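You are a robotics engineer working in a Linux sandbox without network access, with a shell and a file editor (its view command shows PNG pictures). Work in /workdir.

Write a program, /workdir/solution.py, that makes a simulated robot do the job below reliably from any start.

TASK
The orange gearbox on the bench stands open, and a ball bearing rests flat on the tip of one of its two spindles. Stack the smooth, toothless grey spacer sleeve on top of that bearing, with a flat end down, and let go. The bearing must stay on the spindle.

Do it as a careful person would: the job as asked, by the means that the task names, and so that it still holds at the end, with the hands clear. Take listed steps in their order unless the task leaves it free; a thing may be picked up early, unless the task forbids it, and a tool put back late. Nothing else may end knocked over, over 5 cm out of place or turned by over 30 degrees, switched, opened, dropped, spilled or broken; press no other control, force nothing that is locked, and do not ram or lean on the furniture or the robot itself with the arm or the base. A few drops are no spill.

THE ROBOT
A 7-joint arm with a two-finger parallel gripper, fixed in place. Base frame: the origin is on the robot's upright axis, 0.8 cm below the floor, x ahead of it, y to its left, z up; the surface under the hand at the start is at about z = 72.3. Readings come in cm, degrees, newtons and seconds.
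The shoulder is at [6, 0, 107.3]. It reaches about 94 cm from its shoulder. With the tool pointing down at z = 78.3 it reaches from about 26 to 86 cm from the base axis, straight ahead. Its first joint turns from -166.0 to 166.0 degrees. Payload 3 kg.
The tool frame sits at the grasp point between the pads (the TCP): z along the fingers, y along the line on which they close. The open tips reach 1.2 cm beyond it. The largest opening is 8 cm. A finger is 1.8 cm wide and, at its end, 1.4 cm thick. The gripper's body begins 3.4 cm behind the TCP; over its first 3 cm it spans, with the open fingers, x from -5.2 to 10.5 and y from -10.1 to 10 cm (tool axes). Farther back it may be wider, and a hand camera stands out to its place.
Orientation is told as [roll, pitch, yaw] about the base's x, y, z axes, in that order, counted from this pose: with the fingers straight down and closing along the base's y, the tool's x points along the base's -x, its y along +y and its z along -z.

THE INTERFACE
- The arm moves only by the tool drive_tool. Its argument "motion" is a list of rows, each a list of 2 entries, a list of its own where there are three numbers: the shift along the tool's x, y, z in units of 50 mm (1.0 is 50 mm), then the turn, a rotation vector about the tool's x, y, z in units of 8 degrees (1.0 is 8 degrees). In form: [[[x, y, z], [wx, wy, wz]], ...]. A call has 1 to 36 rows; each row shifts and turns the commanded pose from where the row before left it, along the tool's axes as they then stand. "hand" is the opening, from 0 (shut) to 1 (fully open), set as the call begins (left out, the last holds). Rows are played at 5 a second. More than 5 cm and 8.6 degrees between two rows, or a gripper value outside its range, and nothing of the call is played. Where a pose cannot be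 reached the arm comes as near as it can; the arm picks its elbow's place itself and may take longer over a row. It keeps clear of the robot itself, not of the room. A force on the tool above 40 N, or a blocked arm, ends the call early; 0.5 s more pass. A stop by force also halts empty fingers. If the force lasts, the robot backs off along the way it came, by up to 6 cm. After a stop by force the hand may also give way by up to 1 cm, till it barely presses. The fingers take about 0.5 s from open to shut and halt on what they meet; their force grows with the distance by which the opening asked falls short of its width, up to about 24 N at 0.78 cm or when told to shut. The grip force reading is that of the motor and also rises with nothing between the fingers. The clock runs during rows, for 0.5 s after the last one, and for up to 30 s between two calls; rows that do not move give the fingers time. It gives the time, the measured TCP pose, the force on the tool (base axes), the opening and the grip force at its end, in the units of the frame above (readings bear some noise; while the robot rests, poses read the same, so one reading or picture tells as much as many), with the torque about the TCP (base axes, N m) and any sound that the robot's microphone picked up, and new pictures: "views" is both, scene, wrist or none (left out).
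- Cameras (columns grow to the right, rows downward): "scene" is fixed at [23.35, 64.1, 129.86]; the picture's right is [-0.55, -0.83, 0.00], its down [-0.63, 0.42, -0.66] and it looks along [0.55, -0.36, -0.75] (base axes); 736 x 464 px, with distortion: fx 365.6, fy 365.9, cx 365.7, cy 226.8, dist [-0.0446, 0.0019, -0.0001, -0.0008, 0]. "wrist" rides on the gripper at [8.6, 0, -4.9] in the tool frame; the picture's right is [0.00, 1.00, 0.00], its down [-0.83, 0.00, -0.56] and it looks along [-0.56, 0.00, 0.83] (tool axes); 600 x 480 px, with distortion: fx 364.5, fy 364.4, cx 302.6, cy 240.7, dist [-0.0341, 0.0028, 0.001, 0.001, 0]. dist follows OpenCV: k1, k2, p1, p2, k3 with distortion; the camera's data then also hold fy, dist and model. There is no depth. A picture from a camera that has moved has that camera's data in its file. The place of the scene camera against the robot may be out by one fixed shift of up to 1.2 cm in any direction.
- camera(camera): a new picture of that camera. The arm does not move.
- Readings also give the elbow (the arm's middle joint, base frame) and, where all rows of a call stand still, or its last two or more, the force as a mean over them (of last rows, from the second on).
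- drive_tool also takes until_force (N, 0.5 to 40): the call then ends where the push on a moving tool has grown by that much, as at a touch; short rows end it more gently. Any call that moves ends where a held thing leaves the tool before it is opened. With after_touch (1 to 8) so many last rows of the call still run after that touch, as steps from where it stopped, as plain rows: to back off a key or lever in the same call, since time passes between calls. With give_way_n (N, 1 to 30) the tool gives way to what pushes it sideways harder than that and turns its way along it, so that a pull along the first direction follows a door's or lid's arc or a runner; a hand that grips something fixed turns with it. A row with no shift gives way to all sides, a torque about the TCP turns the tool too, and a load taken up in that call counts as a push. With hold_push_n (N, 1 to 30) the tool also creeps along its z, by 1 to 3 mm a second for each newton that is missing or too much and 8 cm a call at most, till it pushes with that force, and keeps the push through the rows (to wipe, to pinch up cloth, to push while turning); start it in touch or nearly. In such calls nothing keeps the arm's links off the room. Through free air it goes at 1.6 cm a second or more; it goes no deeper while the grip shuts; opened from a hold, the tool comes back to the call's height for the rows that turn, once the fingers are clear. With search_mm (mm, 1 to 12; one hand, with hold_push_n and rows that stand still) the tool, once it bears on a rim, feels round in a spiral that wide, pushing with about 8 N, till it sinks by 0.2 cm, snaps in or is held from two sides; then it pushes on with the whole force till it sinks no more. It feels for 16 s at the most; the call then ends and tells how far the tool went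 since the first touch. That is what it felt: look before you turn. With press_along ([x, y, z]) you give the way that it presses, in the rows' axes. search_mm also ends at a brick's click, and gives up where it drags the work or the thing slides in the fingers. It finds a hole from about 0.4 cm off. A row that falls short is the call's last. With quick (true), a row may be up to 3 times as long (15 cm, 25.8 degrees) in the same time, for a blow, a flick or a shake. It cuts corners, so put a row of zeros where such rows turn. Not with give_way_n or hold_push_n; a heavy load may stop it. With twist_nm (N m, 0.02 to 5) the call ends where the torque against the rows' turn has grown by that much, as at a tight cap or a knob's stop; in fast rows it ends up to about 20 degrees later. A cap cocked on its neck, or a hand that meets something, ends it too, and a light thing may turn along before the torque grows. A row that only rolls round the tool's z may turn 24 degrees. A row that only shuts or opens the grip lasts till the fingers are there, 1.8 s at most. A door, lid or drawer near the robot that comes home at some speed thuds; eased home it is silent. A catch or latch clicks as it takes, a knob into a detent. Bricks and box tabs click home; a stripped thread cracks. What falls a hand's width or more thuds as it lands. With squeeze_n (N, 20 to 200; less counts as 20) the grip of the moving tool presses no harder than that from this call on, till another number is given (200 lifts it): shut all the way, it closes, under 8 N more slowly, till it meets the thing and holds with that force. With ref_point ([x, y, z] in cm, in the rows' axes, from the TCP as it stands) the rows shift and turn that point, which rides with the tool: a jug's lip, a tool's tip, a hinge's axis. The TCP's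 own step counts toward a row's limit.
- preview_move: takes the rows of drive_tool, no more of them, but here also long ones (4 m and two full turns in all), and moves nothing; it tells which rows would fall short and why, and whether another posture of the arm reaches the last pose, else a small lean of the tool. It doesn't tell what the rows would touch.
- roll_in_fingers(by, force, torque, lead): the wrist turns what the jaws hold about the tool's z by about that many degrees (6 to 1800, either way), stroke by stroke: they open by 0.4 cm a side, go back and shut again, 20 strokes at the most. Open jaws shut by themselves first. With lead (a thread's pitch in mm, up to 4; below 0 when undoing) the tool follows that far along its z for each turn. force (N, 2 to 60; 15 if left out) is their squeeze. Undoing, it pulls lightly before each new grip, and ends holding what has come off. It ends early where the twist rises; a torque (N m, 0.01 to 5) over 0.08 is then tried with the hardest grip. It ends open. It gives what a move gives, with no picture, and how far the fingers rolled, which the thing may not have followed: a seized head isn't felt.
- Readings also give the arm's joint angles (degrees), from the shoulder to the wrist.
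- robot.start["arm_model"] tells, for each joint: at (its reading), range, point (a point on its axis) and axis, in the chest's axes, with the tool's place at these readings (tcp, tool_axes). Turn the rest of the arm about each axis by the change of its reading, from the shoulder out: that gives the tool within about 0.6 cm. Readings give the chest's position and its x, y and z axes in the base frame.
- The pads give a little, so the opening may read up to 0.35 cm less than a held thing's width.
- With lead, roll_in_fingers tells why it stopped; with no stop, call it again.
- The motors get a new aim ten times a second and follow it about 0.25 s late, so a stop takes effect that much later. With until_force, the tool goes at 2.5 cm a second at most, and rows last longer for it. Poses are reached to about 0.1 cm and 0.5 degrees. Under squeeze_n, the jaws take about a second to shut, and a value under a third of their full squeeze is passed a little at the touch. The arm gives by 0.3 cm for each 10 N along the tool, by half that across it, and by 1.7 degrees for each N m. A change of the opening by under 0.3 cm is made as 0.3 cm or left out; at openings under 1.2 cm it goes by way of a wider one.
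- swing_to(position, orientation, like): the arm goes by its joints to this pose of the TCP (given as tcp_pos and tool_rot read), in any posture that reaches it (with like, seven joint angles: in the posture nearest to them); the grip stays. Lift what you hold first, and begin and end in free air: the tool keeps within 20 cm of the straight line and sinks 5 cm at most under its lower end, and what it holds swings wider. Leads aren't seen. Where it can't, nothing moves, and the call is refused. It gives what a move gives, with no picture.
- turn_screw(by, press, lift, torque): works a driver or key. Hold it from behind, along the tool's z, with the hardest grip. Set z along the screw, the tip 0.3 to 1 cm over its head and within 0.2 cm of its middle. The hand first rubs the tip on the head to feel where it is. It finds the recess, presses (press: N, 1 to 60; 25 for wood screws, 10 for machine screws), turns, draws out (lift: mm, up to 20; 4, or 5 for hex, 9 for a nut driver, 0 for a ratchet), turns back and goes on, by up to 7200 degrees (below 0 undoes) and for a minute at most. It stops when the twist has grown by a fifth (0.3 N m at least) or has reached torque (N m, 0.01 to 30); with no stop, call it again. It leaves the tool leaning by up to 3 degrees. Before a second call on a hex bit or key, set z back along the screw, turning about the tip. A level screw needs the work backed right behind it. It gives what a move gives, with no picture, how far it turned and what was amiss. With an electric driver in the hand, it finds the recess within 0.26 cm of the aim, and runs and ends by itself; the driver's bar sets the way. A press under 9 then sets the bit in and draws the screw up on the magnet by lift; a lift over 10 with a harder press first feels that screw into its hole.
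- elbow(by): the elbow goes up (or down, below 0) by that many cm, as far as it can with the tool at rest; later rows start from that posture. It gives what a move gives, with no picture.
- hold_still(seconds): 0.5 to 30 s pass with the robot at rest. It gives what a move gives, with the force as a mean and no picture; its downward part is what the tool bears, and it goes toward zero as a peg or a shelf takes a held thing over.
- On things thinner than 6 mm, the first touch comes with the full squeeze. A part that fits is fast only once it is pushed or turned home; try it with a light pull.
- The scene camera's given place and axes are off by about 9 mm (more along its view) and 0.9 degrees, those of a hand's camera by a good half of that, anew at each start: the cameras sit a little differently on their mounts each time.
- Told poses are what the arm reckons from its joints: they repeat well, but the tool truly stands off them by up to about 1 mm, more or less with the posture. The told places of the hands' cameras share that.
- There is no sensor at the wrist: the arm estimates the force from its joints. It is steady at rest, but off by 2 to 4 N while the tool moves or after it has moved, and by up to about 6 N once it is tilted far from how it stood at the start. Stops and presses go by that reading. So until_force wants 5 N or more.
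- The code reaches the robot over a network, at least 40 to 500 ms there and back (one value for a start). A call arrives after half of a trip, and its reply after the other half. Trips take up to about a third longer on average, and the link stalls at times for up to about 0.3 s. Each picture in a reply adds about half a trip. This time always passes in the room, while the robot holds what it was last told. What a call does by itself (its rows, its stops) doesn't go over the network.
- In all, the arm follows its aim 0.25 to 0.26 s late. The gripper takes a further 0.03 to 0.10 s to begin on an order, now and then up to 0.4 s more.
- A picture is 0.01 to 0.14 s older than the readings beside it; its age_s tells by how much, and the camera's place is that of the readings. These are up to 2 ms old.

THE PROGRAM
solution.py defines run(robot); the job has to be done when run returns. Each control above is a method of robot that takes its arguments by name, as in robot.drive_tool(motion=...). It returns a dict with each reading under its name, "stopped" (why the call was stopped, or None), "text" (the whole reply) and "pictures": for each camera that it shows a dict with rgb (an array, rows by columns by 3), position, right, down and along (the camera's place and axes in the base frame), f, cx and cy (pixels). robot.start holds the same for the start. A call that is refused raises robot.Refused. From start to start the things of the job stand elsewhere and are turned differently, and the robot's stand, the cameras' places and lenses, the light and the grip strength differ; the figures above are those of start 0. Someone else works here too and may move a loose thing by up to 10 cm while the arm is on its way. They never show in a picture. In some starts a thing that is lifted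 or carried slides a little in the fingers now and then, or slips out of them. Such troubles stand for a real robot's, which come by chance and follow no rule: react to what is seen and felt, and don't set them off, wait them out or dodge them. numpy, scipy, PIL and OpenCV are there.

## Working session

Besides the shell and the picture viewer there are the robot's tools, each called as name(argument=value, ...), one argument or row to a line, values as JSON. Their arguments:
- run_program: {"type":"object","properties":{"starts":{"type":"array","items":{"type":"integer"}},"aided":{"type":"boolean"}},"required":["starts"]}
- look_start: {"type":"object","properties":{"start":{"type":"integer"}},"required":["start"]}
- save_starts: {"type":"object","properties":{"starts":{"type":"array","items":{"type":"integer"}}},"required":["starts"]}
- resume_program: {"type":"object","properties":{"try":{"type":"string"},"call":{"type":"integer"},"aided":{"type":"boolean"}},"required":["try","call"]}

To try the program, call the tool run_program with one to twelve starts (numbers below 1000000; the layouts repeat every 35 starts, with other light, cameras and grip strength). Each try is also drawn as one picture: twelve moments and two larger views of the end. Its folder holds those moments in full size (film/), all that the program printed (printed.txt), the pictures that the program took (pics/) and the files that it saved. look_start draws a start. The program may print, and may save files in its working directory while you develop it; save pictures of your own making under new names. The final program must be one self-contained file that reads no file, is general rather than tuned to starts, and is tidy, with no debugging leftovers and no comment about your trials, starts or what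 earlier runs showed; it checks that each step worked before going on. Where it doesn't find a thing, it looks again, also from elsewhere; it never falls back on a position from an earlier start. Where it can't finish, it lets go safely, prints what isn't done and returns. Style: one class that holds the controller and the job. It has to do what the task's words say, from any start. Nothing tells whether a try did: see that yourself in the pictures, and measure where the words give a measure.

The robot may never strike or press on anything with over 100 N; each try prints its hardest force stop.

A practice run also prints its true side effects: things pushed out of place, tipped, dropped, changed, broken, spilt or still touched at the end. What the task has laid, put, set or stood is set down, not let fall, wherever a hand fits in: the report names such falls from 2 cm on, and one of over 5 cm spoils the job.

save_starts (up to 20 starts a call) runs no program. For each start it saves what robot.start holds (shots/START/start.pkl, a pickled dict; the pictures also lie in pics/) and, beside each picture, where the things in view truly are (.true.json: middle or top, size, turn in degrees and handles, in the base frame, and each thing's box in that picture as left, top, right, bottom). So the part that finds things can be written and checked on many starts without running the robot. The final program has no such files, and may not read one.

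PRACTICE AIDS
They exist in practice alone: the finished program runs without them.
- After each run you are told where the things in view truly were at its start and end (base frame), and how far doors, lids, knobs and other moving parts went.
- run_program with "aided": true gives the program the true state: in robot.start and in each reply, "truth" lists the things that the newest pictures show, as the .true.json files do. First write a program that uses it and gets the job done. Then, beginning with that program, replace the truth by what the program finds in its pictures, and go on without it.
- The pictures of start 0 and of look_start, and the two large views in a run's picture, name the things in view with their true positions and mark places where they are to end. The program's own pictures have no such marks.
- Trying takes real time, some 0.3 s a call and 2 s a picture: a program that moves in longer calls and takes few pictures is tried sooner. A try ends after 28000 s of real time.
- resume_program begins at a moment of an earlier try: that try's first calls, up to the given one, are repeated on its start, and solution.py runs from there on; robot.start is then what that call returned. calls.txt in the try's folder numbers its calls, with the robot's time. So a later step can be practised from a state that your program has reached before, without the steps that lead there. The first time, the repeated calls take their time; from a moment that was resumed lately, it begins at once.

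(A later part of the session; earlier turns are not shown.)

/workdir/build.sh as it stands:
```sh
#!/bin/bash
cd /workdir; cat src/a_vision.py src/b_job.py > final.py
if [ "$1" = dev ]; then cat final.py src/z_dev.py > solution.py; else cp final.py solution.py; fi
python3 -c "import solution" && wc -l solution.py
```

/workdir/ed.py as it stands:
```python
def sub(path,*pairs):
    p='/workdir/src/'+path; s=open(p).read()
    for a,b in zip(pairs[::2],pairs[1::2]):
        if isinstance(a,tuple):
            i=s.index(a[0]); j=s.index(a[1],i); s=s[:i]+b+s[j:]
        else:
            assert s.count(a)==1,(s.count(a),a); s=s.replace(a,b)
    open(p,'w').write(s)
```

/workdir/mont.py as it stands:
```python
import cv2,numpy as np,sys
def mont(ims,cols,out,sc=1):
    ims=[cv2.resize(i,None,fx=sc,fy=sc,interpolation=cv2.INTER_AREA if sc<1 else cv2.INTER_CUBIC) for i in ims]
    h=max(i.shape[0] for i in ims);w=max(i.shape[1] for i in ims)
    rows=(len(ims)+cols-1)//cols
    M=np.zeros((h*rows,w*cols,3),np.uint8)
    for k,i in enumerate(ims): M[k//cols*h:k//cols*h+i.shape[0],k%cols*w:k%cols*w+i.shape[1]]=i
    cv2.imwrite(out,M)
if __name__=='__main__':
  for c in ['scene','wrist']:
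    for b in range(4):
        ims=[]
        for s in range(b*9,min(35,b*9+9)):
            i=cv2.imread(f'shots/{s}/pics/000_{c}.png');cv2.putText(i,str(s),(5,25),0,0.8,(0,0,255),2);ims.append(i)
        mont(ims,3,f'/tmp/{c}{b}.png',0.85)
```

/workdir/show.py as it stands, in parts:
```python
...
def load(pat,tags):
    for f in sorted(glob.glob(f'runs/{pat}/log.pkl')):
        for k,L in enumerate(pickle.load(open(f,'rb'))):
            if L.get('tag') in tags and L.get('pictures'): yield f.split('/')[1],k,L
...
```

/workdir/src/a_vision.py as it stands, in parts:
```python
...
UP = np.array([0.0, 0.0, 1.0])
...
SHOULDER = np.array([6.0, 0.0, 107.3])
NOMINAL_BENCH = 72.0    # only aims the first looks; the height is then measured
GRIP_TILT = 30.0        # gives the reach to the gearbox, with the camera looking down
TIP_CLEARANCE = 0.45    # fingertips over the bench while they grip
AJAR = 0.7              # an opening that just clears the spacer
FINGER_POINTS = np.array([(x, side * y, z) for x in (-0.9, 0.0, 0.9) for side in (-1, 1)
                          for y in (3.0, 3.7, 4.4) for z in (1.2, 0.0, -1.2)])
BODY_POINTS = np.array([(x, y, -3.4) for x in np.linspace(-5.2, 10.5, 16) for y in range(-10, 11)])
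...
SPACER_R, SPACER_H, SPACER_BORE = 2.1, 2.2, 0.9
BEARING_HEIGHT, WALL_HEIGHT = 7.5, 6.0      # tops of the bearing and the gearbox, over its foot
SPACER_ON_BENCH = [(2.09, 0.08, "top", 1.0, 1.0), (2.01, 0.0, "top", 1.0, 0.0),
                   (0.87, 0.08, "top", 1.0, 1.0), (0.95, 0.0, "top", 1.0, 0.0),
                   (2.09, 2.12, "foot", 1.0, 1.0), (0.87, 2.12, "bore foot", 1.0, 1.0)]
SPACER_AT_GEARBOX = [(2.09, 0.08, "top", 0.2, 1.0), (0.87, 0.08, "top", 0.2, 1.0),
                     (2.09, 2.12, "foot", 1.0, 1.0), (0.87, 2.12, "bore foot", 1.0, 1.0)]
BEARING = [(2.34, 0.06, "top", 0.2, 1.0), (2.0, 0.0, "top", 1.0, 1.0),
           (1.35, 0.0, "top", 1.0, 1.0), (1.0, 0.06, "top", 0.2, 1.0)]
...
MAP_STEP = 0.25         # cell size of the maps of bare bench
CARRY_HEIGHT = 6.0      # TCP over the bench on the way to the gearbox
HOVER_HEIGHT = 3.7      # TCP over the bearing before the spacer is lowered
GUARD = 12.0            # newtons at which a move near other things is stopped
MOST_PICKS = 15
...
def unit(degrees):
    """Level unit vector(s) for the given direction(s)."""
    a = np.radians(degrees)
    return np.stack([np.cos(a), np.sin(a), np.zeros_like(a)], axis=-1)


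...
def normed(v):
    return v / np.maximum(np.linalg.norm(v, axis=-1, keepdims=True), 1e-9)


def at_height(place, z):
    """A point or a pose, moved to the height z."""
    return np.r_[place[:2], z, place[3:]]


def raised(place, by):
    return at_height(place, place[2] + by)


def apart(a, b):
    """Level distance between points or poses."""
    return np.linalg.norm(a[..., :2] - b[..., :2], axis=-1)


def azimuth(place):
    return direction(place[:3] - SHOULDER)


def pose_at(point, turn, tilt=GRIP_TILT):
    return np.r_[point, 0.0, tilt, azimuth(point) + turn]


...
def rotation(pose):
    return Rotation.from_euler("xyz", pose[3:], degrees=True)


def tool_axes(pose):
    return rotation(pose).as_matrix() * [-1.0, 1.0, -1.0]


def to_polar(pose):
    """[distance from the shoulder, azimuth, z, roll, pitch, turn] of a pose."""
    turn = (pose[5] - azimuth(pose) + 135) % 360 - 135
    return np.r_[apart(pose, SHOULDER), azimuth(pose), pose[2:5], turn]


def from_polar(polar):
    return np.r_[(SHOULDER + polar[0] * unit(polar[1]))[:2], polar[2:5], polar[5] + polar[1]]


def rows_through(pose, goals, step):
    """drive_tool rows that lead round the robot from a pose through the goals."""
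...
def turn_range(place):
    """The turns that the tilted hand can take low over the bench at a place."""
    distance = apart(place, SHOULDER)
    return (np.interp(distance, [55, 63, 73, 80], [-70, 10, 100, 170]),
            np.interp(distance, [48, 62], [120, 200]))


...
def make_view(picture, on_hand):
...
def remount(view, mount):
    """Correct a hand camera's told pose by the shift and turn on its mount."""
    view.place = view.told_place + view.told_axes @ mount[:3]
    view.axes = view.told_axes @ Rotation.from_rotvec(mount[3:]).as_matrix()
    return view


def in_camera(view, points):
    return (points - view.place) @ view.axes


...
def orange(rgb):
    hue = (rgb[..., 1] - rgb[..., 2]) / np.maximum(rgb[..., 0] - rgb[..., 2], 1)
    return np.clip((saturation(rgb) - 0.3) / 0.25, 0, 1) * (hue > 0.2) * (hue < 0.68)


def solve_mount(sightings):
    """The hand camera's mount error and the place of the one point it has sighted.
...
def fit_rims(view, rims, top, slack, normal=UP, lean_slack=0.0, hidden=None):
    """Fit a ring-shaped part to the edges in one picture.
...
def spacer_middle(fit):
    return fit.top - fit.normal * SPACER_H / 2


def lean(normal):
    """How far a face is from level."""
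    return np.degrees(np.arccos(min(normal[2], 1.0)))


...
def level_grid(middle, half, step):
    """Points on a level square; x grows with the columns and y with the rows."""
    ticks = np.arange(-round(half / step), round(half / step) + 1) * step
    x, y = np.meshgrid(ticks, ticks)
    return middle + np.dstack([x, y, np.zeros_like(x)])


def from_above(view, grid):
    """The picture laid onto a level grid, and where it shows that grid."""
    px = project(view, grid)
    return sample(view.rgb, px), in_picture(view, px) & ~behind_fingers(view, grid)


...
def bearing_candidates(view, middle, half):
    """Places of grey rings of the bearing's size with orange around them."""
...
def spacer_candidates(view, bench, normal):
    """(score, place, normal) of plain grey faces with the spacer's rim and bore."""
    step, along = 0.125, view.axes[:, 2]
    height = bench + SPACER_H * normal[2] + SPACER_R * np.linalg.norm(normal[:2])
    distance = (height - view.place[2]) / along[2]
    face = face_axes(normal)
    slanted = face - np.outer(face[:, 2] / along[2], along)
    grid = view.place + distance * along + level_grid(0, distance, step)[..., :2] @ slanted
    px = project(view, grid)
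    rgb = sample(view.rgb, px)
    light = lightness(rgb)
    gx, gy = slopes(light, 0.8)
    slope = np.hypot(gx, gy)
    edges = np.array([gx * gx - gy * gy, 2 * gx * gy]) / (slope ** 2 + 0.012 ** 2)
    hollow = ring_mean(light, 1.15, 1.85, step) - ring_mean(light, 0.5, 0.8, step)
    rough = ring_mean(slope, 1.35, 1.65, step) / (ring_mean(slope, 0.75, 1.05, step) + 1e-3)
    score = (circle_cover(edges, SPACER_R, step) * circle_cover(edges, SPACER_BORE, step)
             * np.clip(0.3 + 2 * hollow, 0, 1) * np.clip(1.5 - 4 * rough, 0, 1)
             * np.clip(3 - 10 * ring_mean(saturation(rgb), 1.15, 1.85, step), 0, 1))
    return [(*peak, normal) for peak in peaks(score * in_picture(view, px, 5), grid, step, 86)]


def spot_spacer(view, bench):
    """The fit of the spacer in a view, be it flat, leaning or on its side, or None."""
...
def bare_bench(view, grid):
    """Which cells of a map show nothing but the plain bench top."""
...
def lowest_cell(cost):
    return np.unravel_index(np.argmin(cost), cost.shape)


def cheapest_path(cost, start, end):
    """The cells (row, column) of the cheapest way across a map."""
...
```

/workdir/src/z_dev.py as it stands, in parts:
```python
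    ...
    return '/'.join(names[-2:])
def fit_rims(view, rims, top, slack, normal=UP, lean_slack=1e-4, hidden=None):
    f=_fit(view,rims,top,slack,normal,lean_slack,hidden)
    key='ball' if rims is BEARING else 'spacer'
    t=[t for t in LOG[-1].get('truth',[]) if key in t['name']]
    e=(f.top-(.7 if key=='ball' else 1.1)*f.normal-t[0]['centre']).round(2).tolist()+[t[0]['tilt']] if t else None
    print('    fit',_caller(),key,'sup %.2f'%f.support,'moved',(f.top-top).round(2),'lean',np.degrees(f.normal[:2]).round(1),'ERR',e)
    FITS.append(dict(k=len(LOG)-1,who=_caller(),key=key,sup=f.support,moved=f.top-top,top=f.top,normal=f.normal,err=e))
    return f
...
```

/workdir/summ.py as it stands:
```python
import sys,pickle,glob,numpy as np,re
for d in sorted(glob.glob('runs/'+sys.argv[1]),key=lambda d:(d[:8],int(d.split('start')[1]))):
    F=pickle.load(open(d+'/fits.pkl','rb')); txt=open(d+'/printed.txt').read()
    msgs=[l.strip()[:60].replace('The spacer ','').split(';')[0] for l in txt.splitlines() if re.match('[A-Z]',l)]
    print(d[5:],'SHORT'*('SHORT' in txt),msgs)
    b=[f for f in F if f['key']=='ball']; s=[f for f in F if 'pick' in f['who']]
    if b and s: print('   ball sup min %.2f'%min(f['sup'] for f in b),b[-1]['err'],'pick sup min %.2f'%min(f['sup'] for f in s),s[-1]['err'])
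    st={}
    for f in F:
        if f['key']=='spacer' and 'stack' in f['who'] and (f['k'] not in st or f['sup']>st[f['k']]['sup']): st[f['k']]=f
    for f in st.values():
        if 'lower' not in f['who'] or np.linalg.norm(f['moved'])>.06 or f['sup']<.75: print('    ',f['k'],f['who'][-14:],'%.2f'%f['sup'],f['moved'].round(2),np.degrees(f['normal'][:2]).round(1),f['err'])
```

View /tmp/a.png

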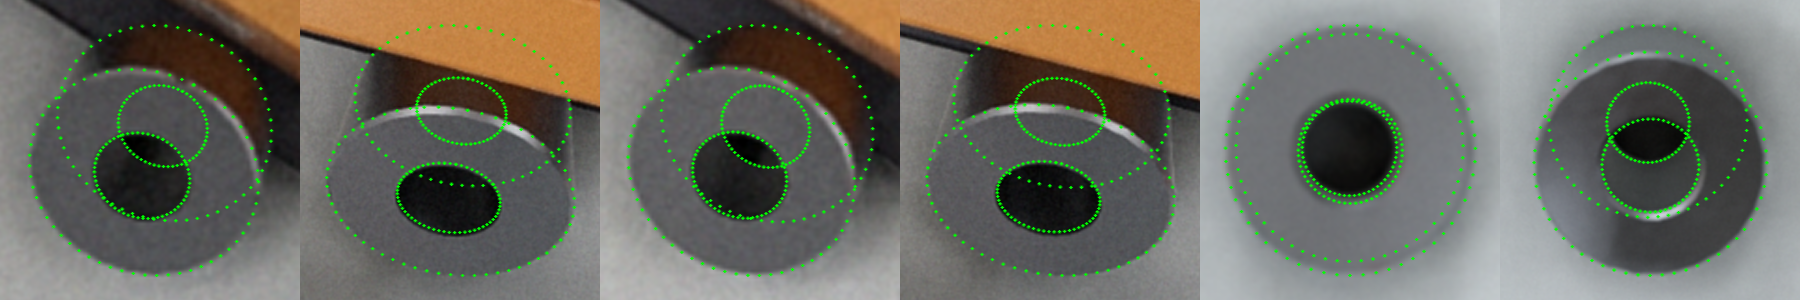

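```bash
cd /workdir && python3 - <<'E'
from ed import sub
sub('a_vision.py','level_grid(0, distance, step)','level_grid(0, min(distance, 45), step)')
E
cat > src/b_job.py <<'E'


# ------------------------------------------------------------------- the job

class SpacerStacker:
    """Drives the arm and does the job, checking each step before the next."""

    def __init__(self, robot):
        self.robot = robot
        self.reading = robot.start
        self.mount = np.zeros(6)    # error of the hand camera's told place and axes
        self.bench = NOMINAL_BENCH
        self.bearing = None         # middle of the bearing's top face
        self.station = None         # pose beside the gearbox where the held spacer is measured
        self.last_seen = None       # where the spacer was last seen or held
        self.gripped = None         # its top face's middle and normal, in the tool frame
        self.gearbox_view = None    # the gearbox from straight above
        self.bench_views = []       # views from which the bare bench is mapped
        view = self.view()
        self.lens = (view.place - self.pose[:3]) @ tool_axes(self.pose)
        self.gaze = view.axes[:, 2] @ tool_axes(self.pose)

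    def run(self):
        try:
            self.find_bearing()
            self.survey_bench()
            self.measure_bearing()
            for _ in range(MOST_PICKS):
                if self.pick_spacer() and self.carry(self.station):
                    self.stack()
                    if not self.holding and self.stack_stands():
                        self.move(raised(self.station, 12))
                        print("Done: the spacer stands on the bearing, and the hand is clear.")
                        return
                self.empty_hand()
            raise RuntimeError("it could not be brought there in a sure grip")
        except (RuntimeError, self.robot.Refused) as trouble:
            self.let_go_safely()
            print(f"Not done: the spacer is not stacked on the bearing, because {trouble}.")

    # ------------------------------------------------------------ controller

    @property
    def pose(self):
        return np.r_[self.reading["tcp_pos"], self.reading["tool_rot"]]

    @property
    def holding(self):
        return abs(self.reading["finger_gap"] - 2 * SPACER_R) < 0.45

    def view(self):
        """The hand camera's picture in the newest reading."""
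        return remount(make_view(self.reading["pictures"]["wrist"], True), self.mount)

    def play(self, rows, rest=2, **options):
        """Play rows and come to rest. Returns whether the tool met something."""
        rows = rows + [[[0, 0, 0], [0, 0, 0]]] * rest
        for first in range(0, len(rows), 36):
            self.reading = self.robot.drive_tool(motion=rows[first:first + 36], **options)
            stopped = self.reading["stopped"]
            if stopped or "out of reach" in self.reading["text"]:
                return bool(stopped) and "left the tool" not in stopped
        return False

    def move(self, *goals, step=3.0, **options):
        """Go through the poses. Returns whether the last one was reached."""
        met = self.play(rows_through(self.pose, goals, step), **options)
        if met and "until_force" not in options:
            raise RuntimeError("the arm met something on its way")
        return not met and np.linalg.norm((self.pose - goals[-1])[:3]) < 0.5

    def look(self, *goals, **options):
        """Go through the poses and take a picture with the hand at rest."""
        self.move(*goals, rest=3, views="wrist", **options)
        return self.view()

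    def fly_to(self, *goals, hand=1.0):
        """Lead the empty hand through poses and take a picture there.

        It is quick only high up and short of the fixtures, and feels the rest of its way.
        """
        start, end = (to_polar(at_height(pose, max(pose[2], self.bench + 15)))
                      for pose in (self.pose, goals[0]))
        quick = [start]
        if apart(self.pose, goals[0]) > 10 or abs(end[5] - start[5]) > 40 or end[0] < 62:
            quick += [np.r_[min(polar[0], 62), polar[1:]] for polar in (start, end)]
        self.move(*map(from_polar, quick), hand=hand)
        return self.move(from_polar(end), *goals, step=1.5, until_force=GUARD, views="wrist")

    def touch_down(self, goal, force, step):
        """Lower the hand toward a goal. Returns whether it bore twice on the same spot."""
        for _ in range(4):
            height = self.pose[2]
            if not self.play(rows_through(self.pose, [goal], step), until_force=force):
                return False
            if height - self.pose[2] < 0.08:
                return True
        return False

    def aim(self, target, turn, tilt, distance):
        """The pose from which the hand camera looks straight at a point."""
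        pose = pose_at(target, turn, tilt)
        pose[:3] -= tool_axes(pose) @ (self.lens + distance * self.gaze)
        return pose

    def lookout(self, toward, tilt):
        """A high pose near the robot, from which to look over the bench."""
        return from_polar(np.array([44, np.clip(toward, -115, 115), self.bench + 40, 0, tilt, 0]))

    def finger_cover(self, view):
        """A test for points that the fingers hide from the hand camera."""
        tcp, axes, gap = self.pose[:3], tool_axes(self.pose), self.reading["finger_gap"]

        def hidden(points):
            line = (np.linspace(points, 0.6 * points + 0.4 * view.place, 12) - tcp) @ axes
            return ((abs(line[..., 0]) < 1.1) & (abs(line[..., 1]) > gap / 2 - 0.15)
                    & (line[..., 2] < 1.4)).any(axis=0)

        return hidden

    # ---------------------------------------------------- bearing and bench

    def start_views(self):
        return [make_view(picture, name == "wrist") for name, picture in self.robot.start["pictures"].items()]

    def find_bearing(self):
        """Look round the bench till the bearing shows straight ahead of the hand."""
        level = at_height(SHOULDER, self.bench + BEARING_HEIGHT)
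        hints = [place for view in self.start_views() for place in bearing_candidates(view, level, 96)[:1]]
        sweep = azimuth(self.pose) + np.array([0, 45, 90, -45, -90, -135, 135])
        for toward in [*map(azimuth, hints), *sweep]:
            for _ in range(2):
                view = self.look(self.lookout(toward, -10), hand=1.0)
                found = bearing_candidates(view, level, 96)
                if not found:
                    break
                toward = azimuth(found[0])
                if abs(toward - azimuth(self.pose)) < 8:
                    self.bearing = found[0]
                    self.bench_views.append(view)
                    return
        raise RuntimeError("no bearing was seen in an orange gearbox")

    def survey_bench(self):
        """Look over the bench between the robot and the gearbox, and note the spacer."""
        views = [self.look(self.lookout(azimuth(self.bearing) + side, 22)) for side in (-25, 25)]
        self.bench_views += views
        found = [peak for view in views + self.start_views() for peak in spacer_candidates(view, self.bench, UP)]
        if found:
            self.last_seen = max(found, key=lambda peak: peak[0])[1]

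    def measure_bearing(self):
        """Sight the bearing from all round, which also tells how the camera is mounted."""
        sightings = []

        def sight(*poses, rough):
            view = self.look(*poses)
            near = bearing_candidates(view, self.bearing, 8) if rough else []
            fit = fit_rims(view, BEARING, (near + [self.bearing])[0], (0.5, 1.0) if rough else (0.2, 0.4))
            if fit.support < 0.5 or apart(self.pose, poses[-1]) > 2:
                raise RuntimeError("the bearing could not be measured from close by")
            sightings.append((view, in_camera(view, fit.top)))
            self.bench_views.append(view)
            self.mount, self.bearing = solve_mount(sightings)
            self.bench = self.bearing[2] - BEARING_HEIGHT
            return view

        def drawn_in(turn, tilt, reach):
            polar = to_polar(self.aim(self.bearing, turn, tilt, 25))
            return from_polar(np.r_[min(polar[0], reach), polar[1:]])

        sight(drawn_in(0, -5, 75), rough=True)
        sight(drawn_in(90, 0, 76), rough=True)
        self.gearbox_view = sight(drawn_in(180, 15, 76), drawn_in(180, GRIP_TILT, 90), rough=True)
        self.station = self.choose_station()
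        sight(raised(self.station, 4), self.station, rough=False)
        sight(pose_at(raised(self.bearing, HOVER_HEIGHT), 180), rough=False)

    def room_map(self):
        """A 1 cm grid over the bench, with each cell's distance from all but bare bench."""
        grid = level_grid(at_height((self.pose[:3] + self.bearing) / 2, self.bench), 50, MAP_STEP)
        bare = np.any([bare_bench(remount(view, self.mount), grid) for view in self.bench_views], axis=0)
        return grid[::4, ::4], ndimage.distance_transform_edt(bare)[::4, ::4] * MAP_STEP

    def choose_station(self):
        """A pose over bare bench that still has the bearing in the hand camera's view."""
        grid, room = self.room_map()
        short, aside = ((self.bearing - grid) @ unit(azimuth(self.bearing) + side) for side in (0, 90))
        cost = short + 0.2 * abs(aside) - 3 * np.minimum(room, 3)
        cost += 100 * ((abs(short - 9.5) > 1.2) | (abs(aside) > 7))
        place = at_height(grid[lowest_cell(cost)], self.bearing[2] + HOVER_HEIGHT)
        return np.r_[place, pose_at(self.bearing, 180)[3:]]

    # --------------------------------------------------------------- picking

    def overhead(self, place):
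        """The pose for a close look straight down on a place on the bench."""
        return self.aim(at_height(place, self.bench + SPACER_H), turn_range(place)[1] - 20, GRIP_TILT, 24)

    def search_poses(self):
        """Where to look for the spacer: its last place from above and aslant, then all round."""
        if self.last_seen is not None:
            place = at_height(self.last_seen, self.bench + SPACER_H)
            yield self.overhead(place)
            for turn in (-45, 45) if apart(place, SHOULDER) > 45 else (60, 130):
                yield self.aim(place, turn, -10, 32)
        for side in (0, -40, 40, 80, -80):
            for tilt in (25, 0):
                yield self.lookout(azimuth(self.bearing) + side, tilt)

    def find_spacer(self):
        """The spacer's fit, and a view of its surroundings from straight above."""
        for pose in self.search_poses():
            self.fly_to(pose)
            spacer = spot_spacer(self.view(), self.bench)
            if spacer and (apart(self.view().place, spacer.top) > 4 or self.pose[2] > self.bench + 25):
                self.fly_to(self.overhead(spacer.top))
                if lean(spacer.normal) < 45:
                    spacer = spot_spacer(self.view(), self.bench)
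            if spacer:
                self.bench_views.append(self.view())
                return spacer, self.view()
        raise RuntimeError("it was not found within reach")

    def choose_attitude(self, point, choices, view):
        """Of (turn, tilt, drawback) choices, the pose that keeps the hand clearest of other things."""
        grid = level_grid(at_height(point, self.bench), 16, MAP_STEP)
        heights = 3.5 * (from_above(view, grid)[1] & ~bare_bench(view, grid))
        rgb, shown = from_above(remount(self.gearbox_view, self.mount), grid + WALL_HEIGHT * UP)
        walls = ndimage.binary_opening(orange(rgb) > 0.5) & shown & (apart(grid, self.bearing) < 13)
        heights[ndimage.binary_dilation(walls)] = WALL_HEIGHT + 0.5
        heights[apart(grid, self.bearing) < 3] = BEARING_HEIGHT + 1.5

        def cost(choice):
            turn, tilt, drawback = choice
            hand = point + np.vstack([FINGER_POINTS, BODY_POINTS]) @ tool_axes(pose_at(point, turn, tilt)).T
            columns, rows, _ = np.round((hand - grid[0, 0]) / MAP_STEP).astype(int).T
            overlap = np.maximum(heights[rows, columns] - (hand[:, 2] - self.bench), 0)
            if (overlap * (heights[rows, columns] > WALL_HEIGHT)).max() > 0.8:
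                return np.inf
            fingers, body = np.split(overlap, [len(FINGER_POINTS)])
            return 4 * fingers.mean() + 15 * body.mean() + drawback

        best = min(choices, key=cost)
        if np.isinf(cost(best)):
            raise RuntimeError("it lies where the hand cannot get at it")
        return pose_at(point, *best[:2])

    def choose_grip(self, spacer, view):
        """A grip across a level diameter of the spacer."""
        point = at_height(spacer_middle(spacer), max(spacer_middle(spacer)[2], self.bench + 2))
        least, most = turn_range(point)
        choices = []
        for turn in np.arange(-70, most, 3):
            askew = abs(unit(azimuth(point) + turn + 90) @ spacer.normal)
            drawback = 30 * max(askew - 0.06, 0) + abs(turn - most + 20) / 300
            choices.append((turn, GRIP_TILT, drawback) if turn >= least else (turn, 10, drawback + 1))
        return self.choose_attitude(point, choices, view)

    def refit(self, spacer, slack):
        """Fit the spacer again, in the picture just taken between the open fingers."""
        view, top, normal = self.view(), spacer.top, spacer.normal
        if normal @ (view.place - spacer_middle(spacer)) < 0:
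            top, normal = top - SPACER_H * normal, -normal
        return fit_rims(view, SPACER_ON_BENCH, top, (slack, 1.5 * slack), normal,
                        0.08 * (lean(normal) > 0), self.finger_cover(view))

    def pick_spacer(self):
        """Grip the spacer. Returns whether it is held so that it can be stacked."""
        spacer, view = self.find_spacer()
        grip = self.choose_grip(spacer, view)
        ready = raised(grip, 2) - np.r_[3 * tool_axes(grip)[:, 2], 0, 0, 0]
        if not self.fly_to(ready, hand=AJAR):
            return self.again("The hand could not get near the spacer")
        spacer = self.refit(spacer, 0.3)
        if spacer.support < 0.45:
            return self.again("The spacer is no longer where it was")
        grip[:3] = spacer_middle(spacer)
        self.move(raised(grip, 2.5), step=1.0, until_force=GUARD)
        self.touch_down(raised(grip, -0.4), 7, 0.2)
        if self.pose[2] > grip[2] + 1.2:
            return self.again("A finger met something beside the spacer")
        self.look(at_height(grip, self.pose[2] + TIP_CLEARANCE))
        if lean(spacer.normal) < 5:
            spacer = self.refit(spacer, 0.15)
            if spacer.support < 0.45 or apart(spacer.top, self.pose) > 0.5:
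                return self.again("The spacer is not between the fingers")
        self.gripped = np.array([spacer.top - self.pose[:3], spacer.normal]) @ tool_axes(self.pose) * [1, 0, 1]
        self.play([], rest=4, hand=0.0)
        if not self.holding:
            return self.again("The fingers missed the spacer")
        return abs(self.level_tilt() - GRIP_TILT) < 5 or self.again("The spacer has to be laid flat first")

    def level_tilt(self):
        """The hand's tilt at which the spacer, as it was gripped, is level."""
        normal = self.gripped[1]
        return (np.degrees(np.arctan2(normal[0], -normal[2])) + 80) % 180 - 80

    @staticmethod
    def again(reason):
        print(f"{reason}; trying again.")
        return False

    # -------------------------------------------------------------- carrying

    def carry_height(self, place):
        """Low over the bench, rising to clear the gearbox."""
        return np.interp(apart(place, self.bearing), [14, 22],
                         [self.bearing[2] + HOVER_HEIGHT, self.bench + CARRY_HEIGHT])

    def carry(self, goal):
        """Take the spacer to a pose, over bare bench. Returns whether it got there."""
        grid, room = self.room_map()
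        distance = apart(grid, SHOULDER)
        cost = 1 + 12 * np.clip(1 - room / 6, 0, 1) ** 2
        cost += 50 * ((distance < 28) | (distance > apart(self.station, SHOULDER) + 1))
        cells = cheapest_path(cost, lowest_cell(apart(grid, self.pose)), lowest_cell(apart(grid, goal)))
        path = ndimage.uniform_filter1d(grid[cells], 5, axis=0, mode="nearest")[2:-2:2]
        turns = np.linspace(to_polar(self.pose)[5], to_polar(goal)[5], len(path))
        way = [pose_at(at_height(place, self.carry_height(place)), np.clip(turn, *turn_range(place)))
               for place, turn in zip(path, turns)]
        self.look(raised(self.pose, 0.5), at_height(self.pose, self.carry_height(self.pose)), *way, goal)
        if not self.holding:
            return self.again("The spacer has slipped out of the fingers")
        return apart(self.pose, goal) < 1

    def set_down(self):
        """Lower the held spacer onto free bench, as near level as the hand can turn it."""
        grid, room = self.room_map()
        cost = apart(grid, self.pose) + 6 * np.clip(9 - room, 0, 9)
        cost += 100 * ((apart(grid, self.bearing) < 22) | (abs(apart(grid, SHOULDER) - 52) > 16))
        spot = grid[lowest_cell(cost)]
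        least, most = turn_range(spot)
        if self.carry(pose_at(raised(spot, CARRY_HEIGHT), most - 20)):
            tilt = np.clip(self.level_tilt(), -15, 40)
            choices = [(turn, tilt, abs(turn - most + 20) / 300) for turn in np.arange(least, most - 10, 10)]
            view = max(self.bench_views, key=lambda seen: from_above(seen, level_grid(spot, 14, 1))[1].sum())
            self.move(raised(self.choose_attitude(raised(spot, 2.5), choices, view), 2), until_force=GUARD)
        if self.holding:
            self.touch_down(at_height(self.pose, self.bench + 0.7), 7, 0.2)

    def empty_hand(self):
        """Set down what is held, open the fingers and rise."""
        if self.holding:
            self.set_down()
        self.last_seen = self.pose[:3]
        self.play([], rest=4, hand=AJAR)
        self.move(at_height(self.pose, max(self.pose[2], self.bench + 15)), step=1.5)

    def let_go_safely(self):
        try:
            self.empty_hand()
        except (RuntimeError, self.robot.Refused):
            if self.holding:
                self.touch_down(at_height(self.pose, self.bench + 0.7), 7, 0.3)
            self.play([], rest=4, hand=AJAR)
            self.move(raised(self.pose, 8), until_force=GUARD)

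    # -------------------------------------------------------------- stacking

    def measure_held(self):
        """At the station, fit the bearing and the held spacer in one picture."""
        view = self.view()
        bearing = fit_rims(view, BEARING, self.bearing, (0.1, 0.03))
        if bearing.support < 0.5:
            raise RuntimeError("the bearing no longer rests on its spindle")
        self.bearing = bearing.top
        gripped = self.pose[:3] + tool_axes(self.pose) @ self.gripped[0]
        held = max((fit_rims(view, SPACER_AT_GEARBOX, raised(gripped, -sunk), (0.25, 0.4),
                             lean_slack=0.05, hidden=self.finger_cover(view))
                    for sunk in (0.0, 0.5, 1.0)), key=lambda fit: fit.support)
        sure = held.support > 0.7 and np.linalg.norm(held.top - gripped) < 1.0 and lean(held.normal) < 6
        return held if sure else None

    def stack(self):
        """Set the spacer on the bearing and let go; keep it if it needs a new grip."""
        for _ in range(5):
            held = self.holding and self.measure_held()
            if not held:
                self.again("The spacer has slid too far in the fingers")
                return
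            if self.lower_onto_bearing(held) or not self.holding:
                self.play([], rest=5, hand=AJAR)
                self.move(raised(self.pose, 4), step=0.7)
                return
            self.again("The spacer does not sit true on the bearing")
            self.look(raised(self.pose, 0.2), raised(self.pose, 2), at_height(self.station, self.pose[2] + 2),
                      self.station, step=1.5)

    def lower_onto_bearing(self, held):
        """Bring the spacer level and centred into touch. Returns whether it sits so."""
        view = self.view()
        top, normal = in_camera(view, held.top), held.normal @ view.axes
        level = Rotation.from_rotvec(np.cross(held.normal, UP))
        seat = np.r_[raised(self.bearing, SPACER_H) - level.apply(held.top - self.pose[:3]),
                     (level * rotation(self.pose)).as_euler("xyz", degrees=True)]

        def unmoved(now):
            expected = now.place + now.axes @ top
            fit = fit_rims(now, SPACER_AT_GEARBOX[:2], expected, (0.2, 0.3), now.axes @ normal,
                           hidden=self.finger_cover(now))
            return (self.holding and fit.support > 0.6 and apart(fit.top, expected) < 0.1
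                    and abs(fit.top[2] - expected[2]) < 0.2)

        hover = self.look(at_height(self.pose, seat[2] + 1.7), raised(seat, 1.7), raised(seat, 0.7), step=1.5)
        if not (unmoved(hover) and self.touch_down(raised(seat, -0.6), 5, 0.05)):
            return False
        self.play([], rest=1, views="wrist")
        now = self.view()
        middle = now.place + now.axes @ (top - normal * SPACER_H / 2)
        return unmoved(now) and apart(middle, self.bearing) < 0.1 and lean(normed(now.axes @ normal)) < 0.8

    def stack_stands(self):
        """Look down on the gearbox. Returns whether the spacer stands on the bearing."""
        view = self.look(raised(self.pose, 3), self.aim(self.bearing, 180, GRIP_TILT, 20))
        expected = raised(self.bearing, SPACER_H)
        fit = fit_rims(view, SPACER_AT_GEARBOX[:2], expected, (0.2, 0.3))
        plain = spacer_candidates(view, self.bearing[2], UP)
        if plain and fit.support > 0.5 and apart(fit.top, expected) < 0.35 and abs(fit.top[2] - expected[2]) < 0.7:
            return True
        if fit_rims(view, BEARING, self.bearing, (0.1, 0.1)).support < 0.6:
            raise RuntimeError("the bearing has come off its spindle")
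        return self.again("The spacer is not on the bearing")


def run(robot):
    SpacerStacker(robot).run()
E
sed -i 's/lean_slack=1e-4/lean_slack=0.0/' src/z_dev.py; ./build.sh dev
```

```text
905 solution.py
```

run_program(
  starts=[1,9,15,23,30],
  aided=true,
)

```text
start 1: the program ran to its end; ended at 100 s after 28 calls; force stops 0; side effects: bearing tipped; spacer tipped; bearing was pushed out of place; picture: runs/011_start1/film.png
truly, at the start (base frame, cm): twenty-two millimetre bearing spacer middle [31.6, 51.5, 73.6], turned 29.0 degrees; ball bearing middle [77.1, 36.5, 79.2], turned 175.0 degrees; reducer pinion middle [39.6, 37.7, 73.7], turned 175.0 degrees; parts tray middle [39.6, 37.7, 73.7], turned -95.0 degrees; new spur gear middle [35.9, 20.0, 73.4], turned 175.0 degrees; twenty-four-tooth timing pulley middle [36.0, 9.9, 73.4], turned 175.0 degrees; sockets drawer middle [41.8, 38.1, 60.9], slid to 0.0 (shut 0.0, open 33.6); shaft coupling middle [35.2, 1.0, 74.4], turned 175.0 degrees
truly, at the end (base frame, cm): twenty-two millimetre bearing spacer middle [74.7, 32.6, 78.4], turned 84.0 degrees; ball bearing middle [76.2, 35.8, 78.6], turned 121.0 degrees; click wrench setting dial middle [85.2, 54.4, 94.1], turned to 0.0 degrees (shut 0.0, open 120.0); click wrench middle [84.4, 56.4, 95.8], turned to -0.0 degrees (shut 0.0, open 32.0); reducer cover middle [96.2, 36.6, 74.2], turned -95.0 degrees; wiping cloth middle [93.2, 13.4, 72.5], its own corners [[87.7, 22.4, 72.5], [84.4, 8.8, 72.4], [98.3, 4.6, 72.5], [101.9, 18.8, 72.7]], 100% lying open; thumb screw middle [99.6, 52.0, 73.7], turned 171.0 degrees; reducer pinion middle [39.6, 37.7, 73.7], turned 175.0 degrees; parts tray middle [39.6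, 37.7, 73.7], turned -95.0 degrees; belt pluck button middle [72.0, -3.4, 74.7], slid to -0.0 (shut 0.0, open 0.4); sockets drawer middle [41.8, 38.1, 60.9], slid to 0.0 (shut 0.0, open 33.6); new spur gear middle [35.9, 20.0, 73.4], turned 175.0 degrees
truly, parts that move: sockets drawer slides from 0 (shut) to 336 (open) mm: 0 at the start, 0 to 0 on the way, 0 at the end; belt pluck button slides from 0 (shut) to 4 (open) mm: -0 at the start, -0 to -0 on the way, -0 at the end; click wrench setting dial turns from 0 (shut) to 120 (open) degrees: 0 at the start, 0 to 0 on the way, 0 at the end; click wrench turns from 0 (shut) to 32 (open) degrees: -0 at the start, -0 to -0 on the way, -0 at the end; fingers drawer slides from 0 (shut) to 336 (open) mm: 0 at the start, 0 to 0 on the way, 0 at the end

start 9: the program ran to its end; ended at 204 s after 80 calls; force stops 0; side effects: none; picture: runs/011_start9/film.png
truly, at the start (base frame, cm): twenty-two millimetre bearing spacer middle [46.6, 36.9, 73.3], turned 38.0 degrees; ball bearing middle [79.6, 43.7, 79.0], turned 177.0 degrees; twenty-four-tooth timing pulley middle [57.7, 8.3, 73.2], turned 177.0 degrees; new spur gear middle [57.2, 18.4, 73.2], turned 177.0 degrees; shaft coupling middle [57.2, -0.7, 74.2], turned 177.0 degrees; gripper finger middle [55.2, -7.3, 74.0], turned -91.0 degrees; gripper finger middle [60.5, -7.5, 74.0], turned -93.0 degrees; reducer pinion middle [60.2, 36.2, 73.5], turned 177.0 degrees; parts tray middle [60.2, 36.2, 73.5], turned -93.0 degrees; belt pluck button middle [76.0, 3.6, 74.5], slid to -0.0 (shut 0.0, open 0.4); encoder battery middle [56.0, -20.9, 74.7], turned -86.0 degrees
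truly, at the end (base frame, cm): twenty-two millimetre bearing spacer middle [79.7, 43.7, 80.8], turned 20.0 degrees; ball bearing middle [79.6, 43.7, 79.0], turned 177.0 degrees; reducer pinion middle [60.2, 36.2, 73.5], turned 177.0 degrees; click wrench setting dial middle [87.1, 61.9, 93.9], turned to 0.0 degrees (shut 0.0, open 120.0); parts tray middle [60.2, 36.2, 73.5], turned -93.0 degrees; click wrench middle [86.2, 63.8, 95.6], turned to -0.0 degrees (shut 0.0, open 32.0); new spur gear middle [57.2, 18.4, 73.2], turned 177.0 degrees; reducer cover middle [98.7, 44.5, 74.0], turned -93.0 degrees; thumb screw middle [101.6, 60.0, 73.5], turned 173.0 degrees; wiping cloth middle [96.6, 21.2, 72.3], its own corners [[90.8, 30.0, 72.3], [88.0, 16.2, 72.2], [102.0, 12.6, 72.3], [105.0, 26.9, 72.5]], 100% lying open; sockets drawer middle [44.3, 44.0, 60.6], slid to 0.0 (shut 0.0, open 33.6); twenty-four-tooth timing pulley middle [57.7, 8.3, 73.2], turned 177.0 degrees
truly, parts that move: belt pluck button slides from 0 (shut) to 4 (open) mm: -0 at the start, -0 to -0 on the way, -0 at the end; click wrench setting dial turns from 0 (shut) to 120 (open) degrees: 0 at the start, 0 to 0 on the way, 0 at the end; click wrench turns from 0 (shut) to 32 (open) degrees: -0 at the start, -0 to -0 on the way, -0 at the end; sockets drawer slides from 0 (shut) to 336 (open) mm: 0 at the start, 0 to 0 on the way, 0 at the end; tension carriage slides from -4 (shut) to 4 (open) mm: 0 at the start, 0 to 0 on the way, 0 at the end; fingers drawer slides from 0 (shut) to 336 (open) mm: 0 at the start, 0 to 0 on the way, 0 at the end

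start 15: the program ran to its end; ended at 95 s after 34 calls; force stops 0; side effects: none; picture: runs/011_start15/film.png
truly, at the start (base frame, cm): twenty-two millimetre bearing spacer middle [68.7, 14.0, 71.8], turned -48.0 degrees; ball bearing middle [82.2, 25.3, 77.5], turned 176.0 degrees; reducer pinion middle [64.0, 37.3, 72.0], turned 176.0 degrees; parts tray middle [64.0, 37.3, 72.0], turned -94.0 degrees
truly, at the end (base frame, cm): twenty-two millimetre bearing spacer middle [82.3, 25.3, 79.3], turned -48.0 degrees; ball bearing middle [82.2, 25.3, 77.5], turned 176.0 degrees; click wrench setting dial middle [90.0, 43.4, 92.3], turned to 0.0 degrees (shut 0.0, open 120.0); click wrench middle [89.1, 45.3, 94.1], turned to -0.0 degrees (shut 0.0, open 32.0); reducer pinion middle [64.0, 37.3, 72.0], turned 176.0 degrees; new spur gear middle [60.8, 19.5, 71.7], turned 176.0 degrees; parts tray middle [64.0, 37.3, 72.0], turned -94.0 degrees; twenty-four-tooth timing pulley middle [61.1, 9.4, 71.7], turned 176.0 degrees; shaft coupling middle [60.5, 0.4, 72.7], turned 176.0 degrees; reducer cover middle [101.3, 25.8, 72.5], turned -94.0 degrees; thumb screw middle [104.4, 41.3, 71.9], turned 172.0 degrees; sockets drawer middle [46.9, 26.1, 59.1], slid to 0.0 (shut 0.0, open 33.6); wiping cloth middle [98.8, 2.6, 70.8], its own corners [[93.2, 11.5, 70.8], [90.2, -2.3, 70.7], [104.2, -6.1, 70.8], [107.4, 8.2, 71.0]], 100% lying open
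truly, parts that move: click wrench setting dial turns from 0 (shut) to 120 (open) degrees: 0 at the start, 0 to 0 on the way, 0 at the end; click wrench turns from 0 (shut) to 32 (open) degrees: -0 at the start, -0 to -0 on the way, -0 at the end; belt pluck button slides from 0 (shut) to 4 (open) mm: -0 at the start, -0 to -0 on the way, -0 at the end; sockets drawer slides from 0 (shut) to 336 (open) mm: 0 at the start, 0 to 0 on the way, 0 at the end; fingers drawer slides from 0 (shut) to 336 (open) mm: 0 at the start, 0 to 0 on the way, 0 at the end; tension carriage slides from -4 (shut) to 4 (open) mm: 0 at the start, 0 to 0 on the way, 0 at the end

start 23: the program ran to its end; ended at 19 s after 6 calls; force stops 0; side effects: none; picture: runs/011_start23/film.png
truly, at the start (base frame, cm): twenty-two millimetre bearing spacer middle [34.4, 30.4, 71.7], turned -161.0 degrees; ball bearing middle [83.4, 38.7, 77.4], turned 179.0 degrees; reducer pinion middle [45.7, 37.2, 71.9], turned 179.0 degrees; parts tray middle [45.7, 37.2, 71.8], turned -91.0 degrees; new spur gear middle [43.4, 19.3, 71.6], turned 179.0 degrees
truly, at the end (base frame, cm): twenty-two millimetre bearing spacer middle [34.4, 30.4, 71.7], turned -161.0 degrees; ball bearing middle [83.4, 38.7, 77.4], turned 179.0 degrees; click wrench setting dial middle [90.3, 57.2, 92.2], turned to 0.0 degrees (shut 0.0, open 120.0); click wrench middle [89.3, 59.0, 93.9], turned to -0.0 degrees (shut 0.0, open 32.0); reducer pinion middle [45.7, 37.2, 71.9], turned 179.0 degrees; parts tray middle [45.7, 37.2, 71.8], turned -91.0 degrees; reducer cover middle [102.5, 40.2, 72.3], turned -91.0 degrees; new spur gear middle [43.4, 19.3, 71.6], turned 179.0 degrees; wiping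 cloth middle [101.2, 16.8, 70.6], its own corners [[95.0, 25.4, 70.6], [92.7, 11.5, 70.6], [106.9, 8.4, 70.6], [109.4, 22.8, 70.8]], 100% lying open; belt pluck button middle [81.2, -1.4, 72.8], slid to -0.0 (shut 0.0, open 0.4); sockets drawer middle [48.1, 37.8, 59.0], slid to 0.0 (shut 0.0, open 33.6); twenty-four-tooth timing pulley middle [44.2, 9.2, 71.6], turned 179.0 degrees; thumb screw middle [104.8, 55.8, 71.8], turned 175.0 degrees
truly, parts that move: click wrench setting dial turns from 0 (shut) to 120 (open) degrees: 0 at the start, 0 to 0 on the way, 0 at the end; click wrench turns from 0 (shut) to 32 (open) degrees: -0 at the start, -0 to -0 on the way, -0 at the end; belt pluck button slides from 0 (shut) to 4 (open) mm: -0 at the start, -0 to -0 on the way, -0 at the end; sockets drawer slides from 0 (shut) to 336 (open) mm: 0 at the start, 0 to 0 on the way, 0 at the end

start 30: the program ran to its end; ended at 114 s after 36 calls; force stops 0; side effects: none; picture: runs/011_start30/film.png
truly, at the start (base frame, cm): twenty-two millimetre bearing spacer middle [35.2, 47.7, 72.4], turned 71.0 degrees; shaft coupling middle [58.8, 6.4, 73.3], turned -180.0 degrees; twenty-four-tooth timing pulley middle [58.7, 15.4, 72.3], turned -180.0 degrees; gripper finger middle [60.6, -6.6, 73.1], turned -88.0 degrees; gripper finger middle [65.9, -6.5, 73.1], turned -90.0 degrees; new spur gear middle [57.7, 25.4, 72.3], turned -180.0 degrees; encoder battery middle [62.2, -20.2, 73.8], turned -82.0 degrees; belt pluck button middle [80.6, 5.6, 73.5], slid to -0.0 (shut 0.0, open 0.4); encoder battery middle [62.2, -25.5, 73.8], turned -101.0 degrees; tension carriage middle [87.2, -2.7, 74.6], slid to 0.0 (shut -0.4, open 0.4)
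truly, at the end (base frame, cm): twenty-two millimetre bearing spacer middle [81.8, 45.7, 79.9], turned 166.0 degrees; ball bearing middle [81.8, 45.8, 78.1], turned -180.0 degrees; click wrench middle [87.1, 66.2, 94.7], turned to -0.0 degrees (shut 0.0, open 32.0); reducer pinion middle [59.5, 43.4, 72.6], turned -180.0 degrees; parts tray middle [59.5, 43.4, 72.6], turned -90.0 degrees; reducer cover middle [100.8, 47.7, 73.1], turned -90.0 degrees; wiping cloth middle [100.1, 24.4, 71.4], its own corners [[93.8, 32.8, 71.4], [91.8, 18.9, 71.3], [106.0, 16.1, 71.4], [108.2, 30.6, 71.6]], 100% lying open; sockets drawer middle [46.5, 43.9, 59.7], slid to 0.0 (shut 0.0, open 33.6)
truly, parts that move: belt pluck button slides from 0 (shut) to 4 (open) mm: -0 at the start, -0 to -0 on the way, -0 at the end; tension carriage slides from -4 (shut) to 4 (open) mm: 0 at the start, 0 to 0 on the way, 0 at the end; click wrench turns from 0 (shut) to 32 (open) degrees: -0 at the start, -0 to -0 on the way, -0 at the end; sockets drawer slides from 0 (shut) to 336 (open) mm: 0 at the start, 0 to 0 on the way, 0 at the end; fingers drawer slides from 0 (shut) to 336 (open) mm: 0 at the start, 0 to 0 on the way, 0 at the end
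```

```bash
cd /workdir && python3 summ.py '011*' | cut -c1-300; grep -h SHORT runs/011*/printed.txt | cut -c1-120; sed 's/ *$//' runs/011_start23/printed.txt | tail -8 | cut -c1-170; sed 's/ *$//' runs/011_start1/printed.txt | tail -18 | cut -c1-170; python3 - <<'E'
import pickle,cv2
from mont import mont
ims=[l['pictures']['wrist']['rgb'][...,::-1] for l in pickle.load(open('runs/011_start1/log.pkl','rb')) if l.get('pictures')][-3:]
ims+=[l['pictures']['wrist']['rgb'][...,::-1] for l in pickle.load(open('runs/011_start23/log.pkl','rb')) if l.get('pictures')][-1:]
mont(ims,4,'/tmp/a.png',.75)
E
```

```text
011_start1  ['Not done: the spacer is not stacked on the bearing, because ']
   ball sup min 0.39 [0.7, 0.75, 0.68, 90] pick sup min 0.85 [-0.03, 0.02, 0.09, 0]
     19 k/measure_held 0.92 [-0.02 -0.01 -0.01] [ 0.5 -0.3] [-0.05, -0.01, 0.09, 0]
     20 r_onto_bearing 1.00 [ 0.09  0.03 -0.1 ] [-0.3  0.2] [0.06, 0.0, 0.22, 2]
     23 r_onto_bearing 1.00 [ 0.09  0.03 -0.11] [ 0.  -0.2] [-0.02, 0.03, 0.19, 2]
     26 stack_stands 0.35 [0.04 0.09 0.23] [0. 0.] [2.37, 4.02, 2.89, 90]
011_start9  ['has slipped out of the fingers', 'has slipped out of the fingers', 'has slipped out of the fingers', 'has slipped out of the fingers', 'Done: the spacer stands on the bearing, and the hand is clea']
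   ball sup min 0.94 [0.04, -0.04, -0.23, 0] pick sup min 0.79 [0.03, 0.01, -0.06, 0]
     72 k/measure_held 0.97 [ 0.   -0.06 -0.03] [-0.6  0.6] [0.03, 0.05, -0.15, 1]
     79 stack_stands 0.95 [0.08 0.05 0.34] [0. 0.] [0.02, 0.01, 0.1, 0]
011_start15  ['is no longer where it was', 'Done: the spacer stands on the bearing, and the hand is clea']
   ball sup min 0.89 [-0.02, -0.04, 0.05, 0] pick sup min 0.13 [-0.01, -0.05, 0.09, 0]
     26 k/measure_held 0.86 [-0.04  0.03 -0.05] [ 0.6 -0.5] [-0.04, -0.01, 0.1, 1]
     33 stack_stands 0.97 [0.06 0.04 0.24] [0. 0.] [-0.06, 0.0, 0.29, 0]
011_start23  ['Not done: the spacer is not stacked on the bearing, because ']
011_start30  ['is no longer where it was', 'Not done: the spacer is not stacked on the bearing, because ']
   ball sup min 0.57 [-0.08, -0.18, 0.14, 0] pick sup min 0.20 [-0.04, 0.04, 0.04, 0]
     27 k/measure_held 0.97 [ 0.02 -0.04 -0.03] [ 0.5 -0.1] [0.01, -0.02, -0.0, 0]
     34 stack_stands 0.90 [ 0.06 -0.02  0.21] [0. 0.] [0.04, -0.0, 0.17, 0]
6.8 look/move 10 [49.9, 1.49, 112.14] [-0.2, 22.0, 1.8] F [-2.03, -0.14, -0.07] gap 8.01
10.6 look/move 16 [33.2, 34.67, 111.87] [0.1, 22.2, 51.9] F [1.41, -1.25, -2.79] gap 8.01
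16.2 look/move 20 [72.87, 34.05, 94.96] [-0.1, -5.2, 27.1] F [1.42, -0.99, 0.28] gap 8.01
    fit measure_bearing ball sup 0.29 moved [-3.05  1.07  1.5 ] lean [0. 0.] ERR [2.3, -7.63, 2.9, 0]
17.9 let_go_safely/empty_hand 4 [72.87, 34.05, 94.96] [-0.1, -5.2, 27.1] F [1.16, -1.1, 0.62] gap 5.59
19.1 empty_hand/move 3 [72.87, 34.05, 94.96] [-0.1, -5.2, 27.1] F [1.17, -1.11, 0.62] gap 5.59
Not done: the spacer is not stacked on the bearing, because the bearing could not be measured from close by.

    fit stack/measure_held spacer sup 0.92 moved [-0.02 -0.01 -0.01] lean [ 0.5 -0.3] ERR [-0.05, -0.01, 0.09, 0]
    fit stack/measure_held spacer sup 0.92 moved [-0.03 -0.01  0.49] lean [ 0.5 -0.3] ERR [-0.05, -0.01, 0.09, 0]
    fit stack/measure_held spacer sup 0.92 moved [-0.02 -0.01  0.99] lean [ 0.6 -0.3] ERR [-0.05, -0.01, 0.09, 0]
80.6 look/move 13 [77.01, 36.53, 82.55] [0.9, 30.3, -152.6] F [0.75, -0.94, 1.81] gap 4.14
    fit stack/lower_onto_bearing spacer sup 1.00 moved [ 0.09  0.03 -0.1 ] lean [-0.3  0.2] ERR [0.06, 0.0, 0.22, 2]
85.4 lower_onto_bearing/touch_down 30 [76.92, 36.5, 82.09] [0.9, 30.3, -152.6] F [1.0, -0.9, 1.4] gap 4.14 stopped in row 18: the force on the tool changed by as much as 
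87.9 lower_onto_bearing/touch_down 21 [76.94, 36.47, 82.09] [0.4, 30.2, -152.9] F [1.5, -0.1, 3.1] gap 4.14 stopped in row 8: the force on the tool changed by as much as 
89.1 stack/lower_onto_bearing 1 [76.94, 36.47, 82.09] [0.4, 30.2, -152.9] F [1.54, 0.06, 2.36] gap 4.14
    fit stack/lower_onto_bearing spacer sup 1.00 moved [ 0.09  0.03 -0.11] lean [ 0.  -0.2] ERR [-0.02, 0.03, 0.19, 2]
91.5 stack 5 [76.95, 36.47, 82.09] [0.4, 30.2, -152.9] F [2.07, 0.07, 2.14] gap 5.64
94.1 stack/move 8 [76.91, 36.48, 86.11] [0.4, 30.2, -152.9] F [1.06, -0.27, 1.28] gap 5.64
96.3 look/move 6 [73.9, 34.83, 91.4] [0.1, 30.1, -152.5] F [1.14, 0.72, 1.36] gap 5.64
    fit stack_stands spacer sup 0.35 moved [0.04 0.09 0.23] lean [0. 0.] ERR [2.37, 4.02, 2.89, 90]
    fit stack_stands ball sup 0.39 moved [-0.13  0.03  0.02] lean [0. 0.] ERR [0.7, 0.75, 0.68, 90]
98.4 let_go_safely/empty_hand 4 [73.9, 34.84, 91.39] [0.1, 30.1, -152.5] F [1.69, 1.3, 1.6] gap 5.64
100.0 empty_hand/move 3 [73.9, 34.84, 91.39] [0.1, 30.1, -152.5] F [1.68, 1.31, 1.63] gap 5.64
Not done: the spacer is not stacked on the bearing, because the bearing has come off its spindle.
```

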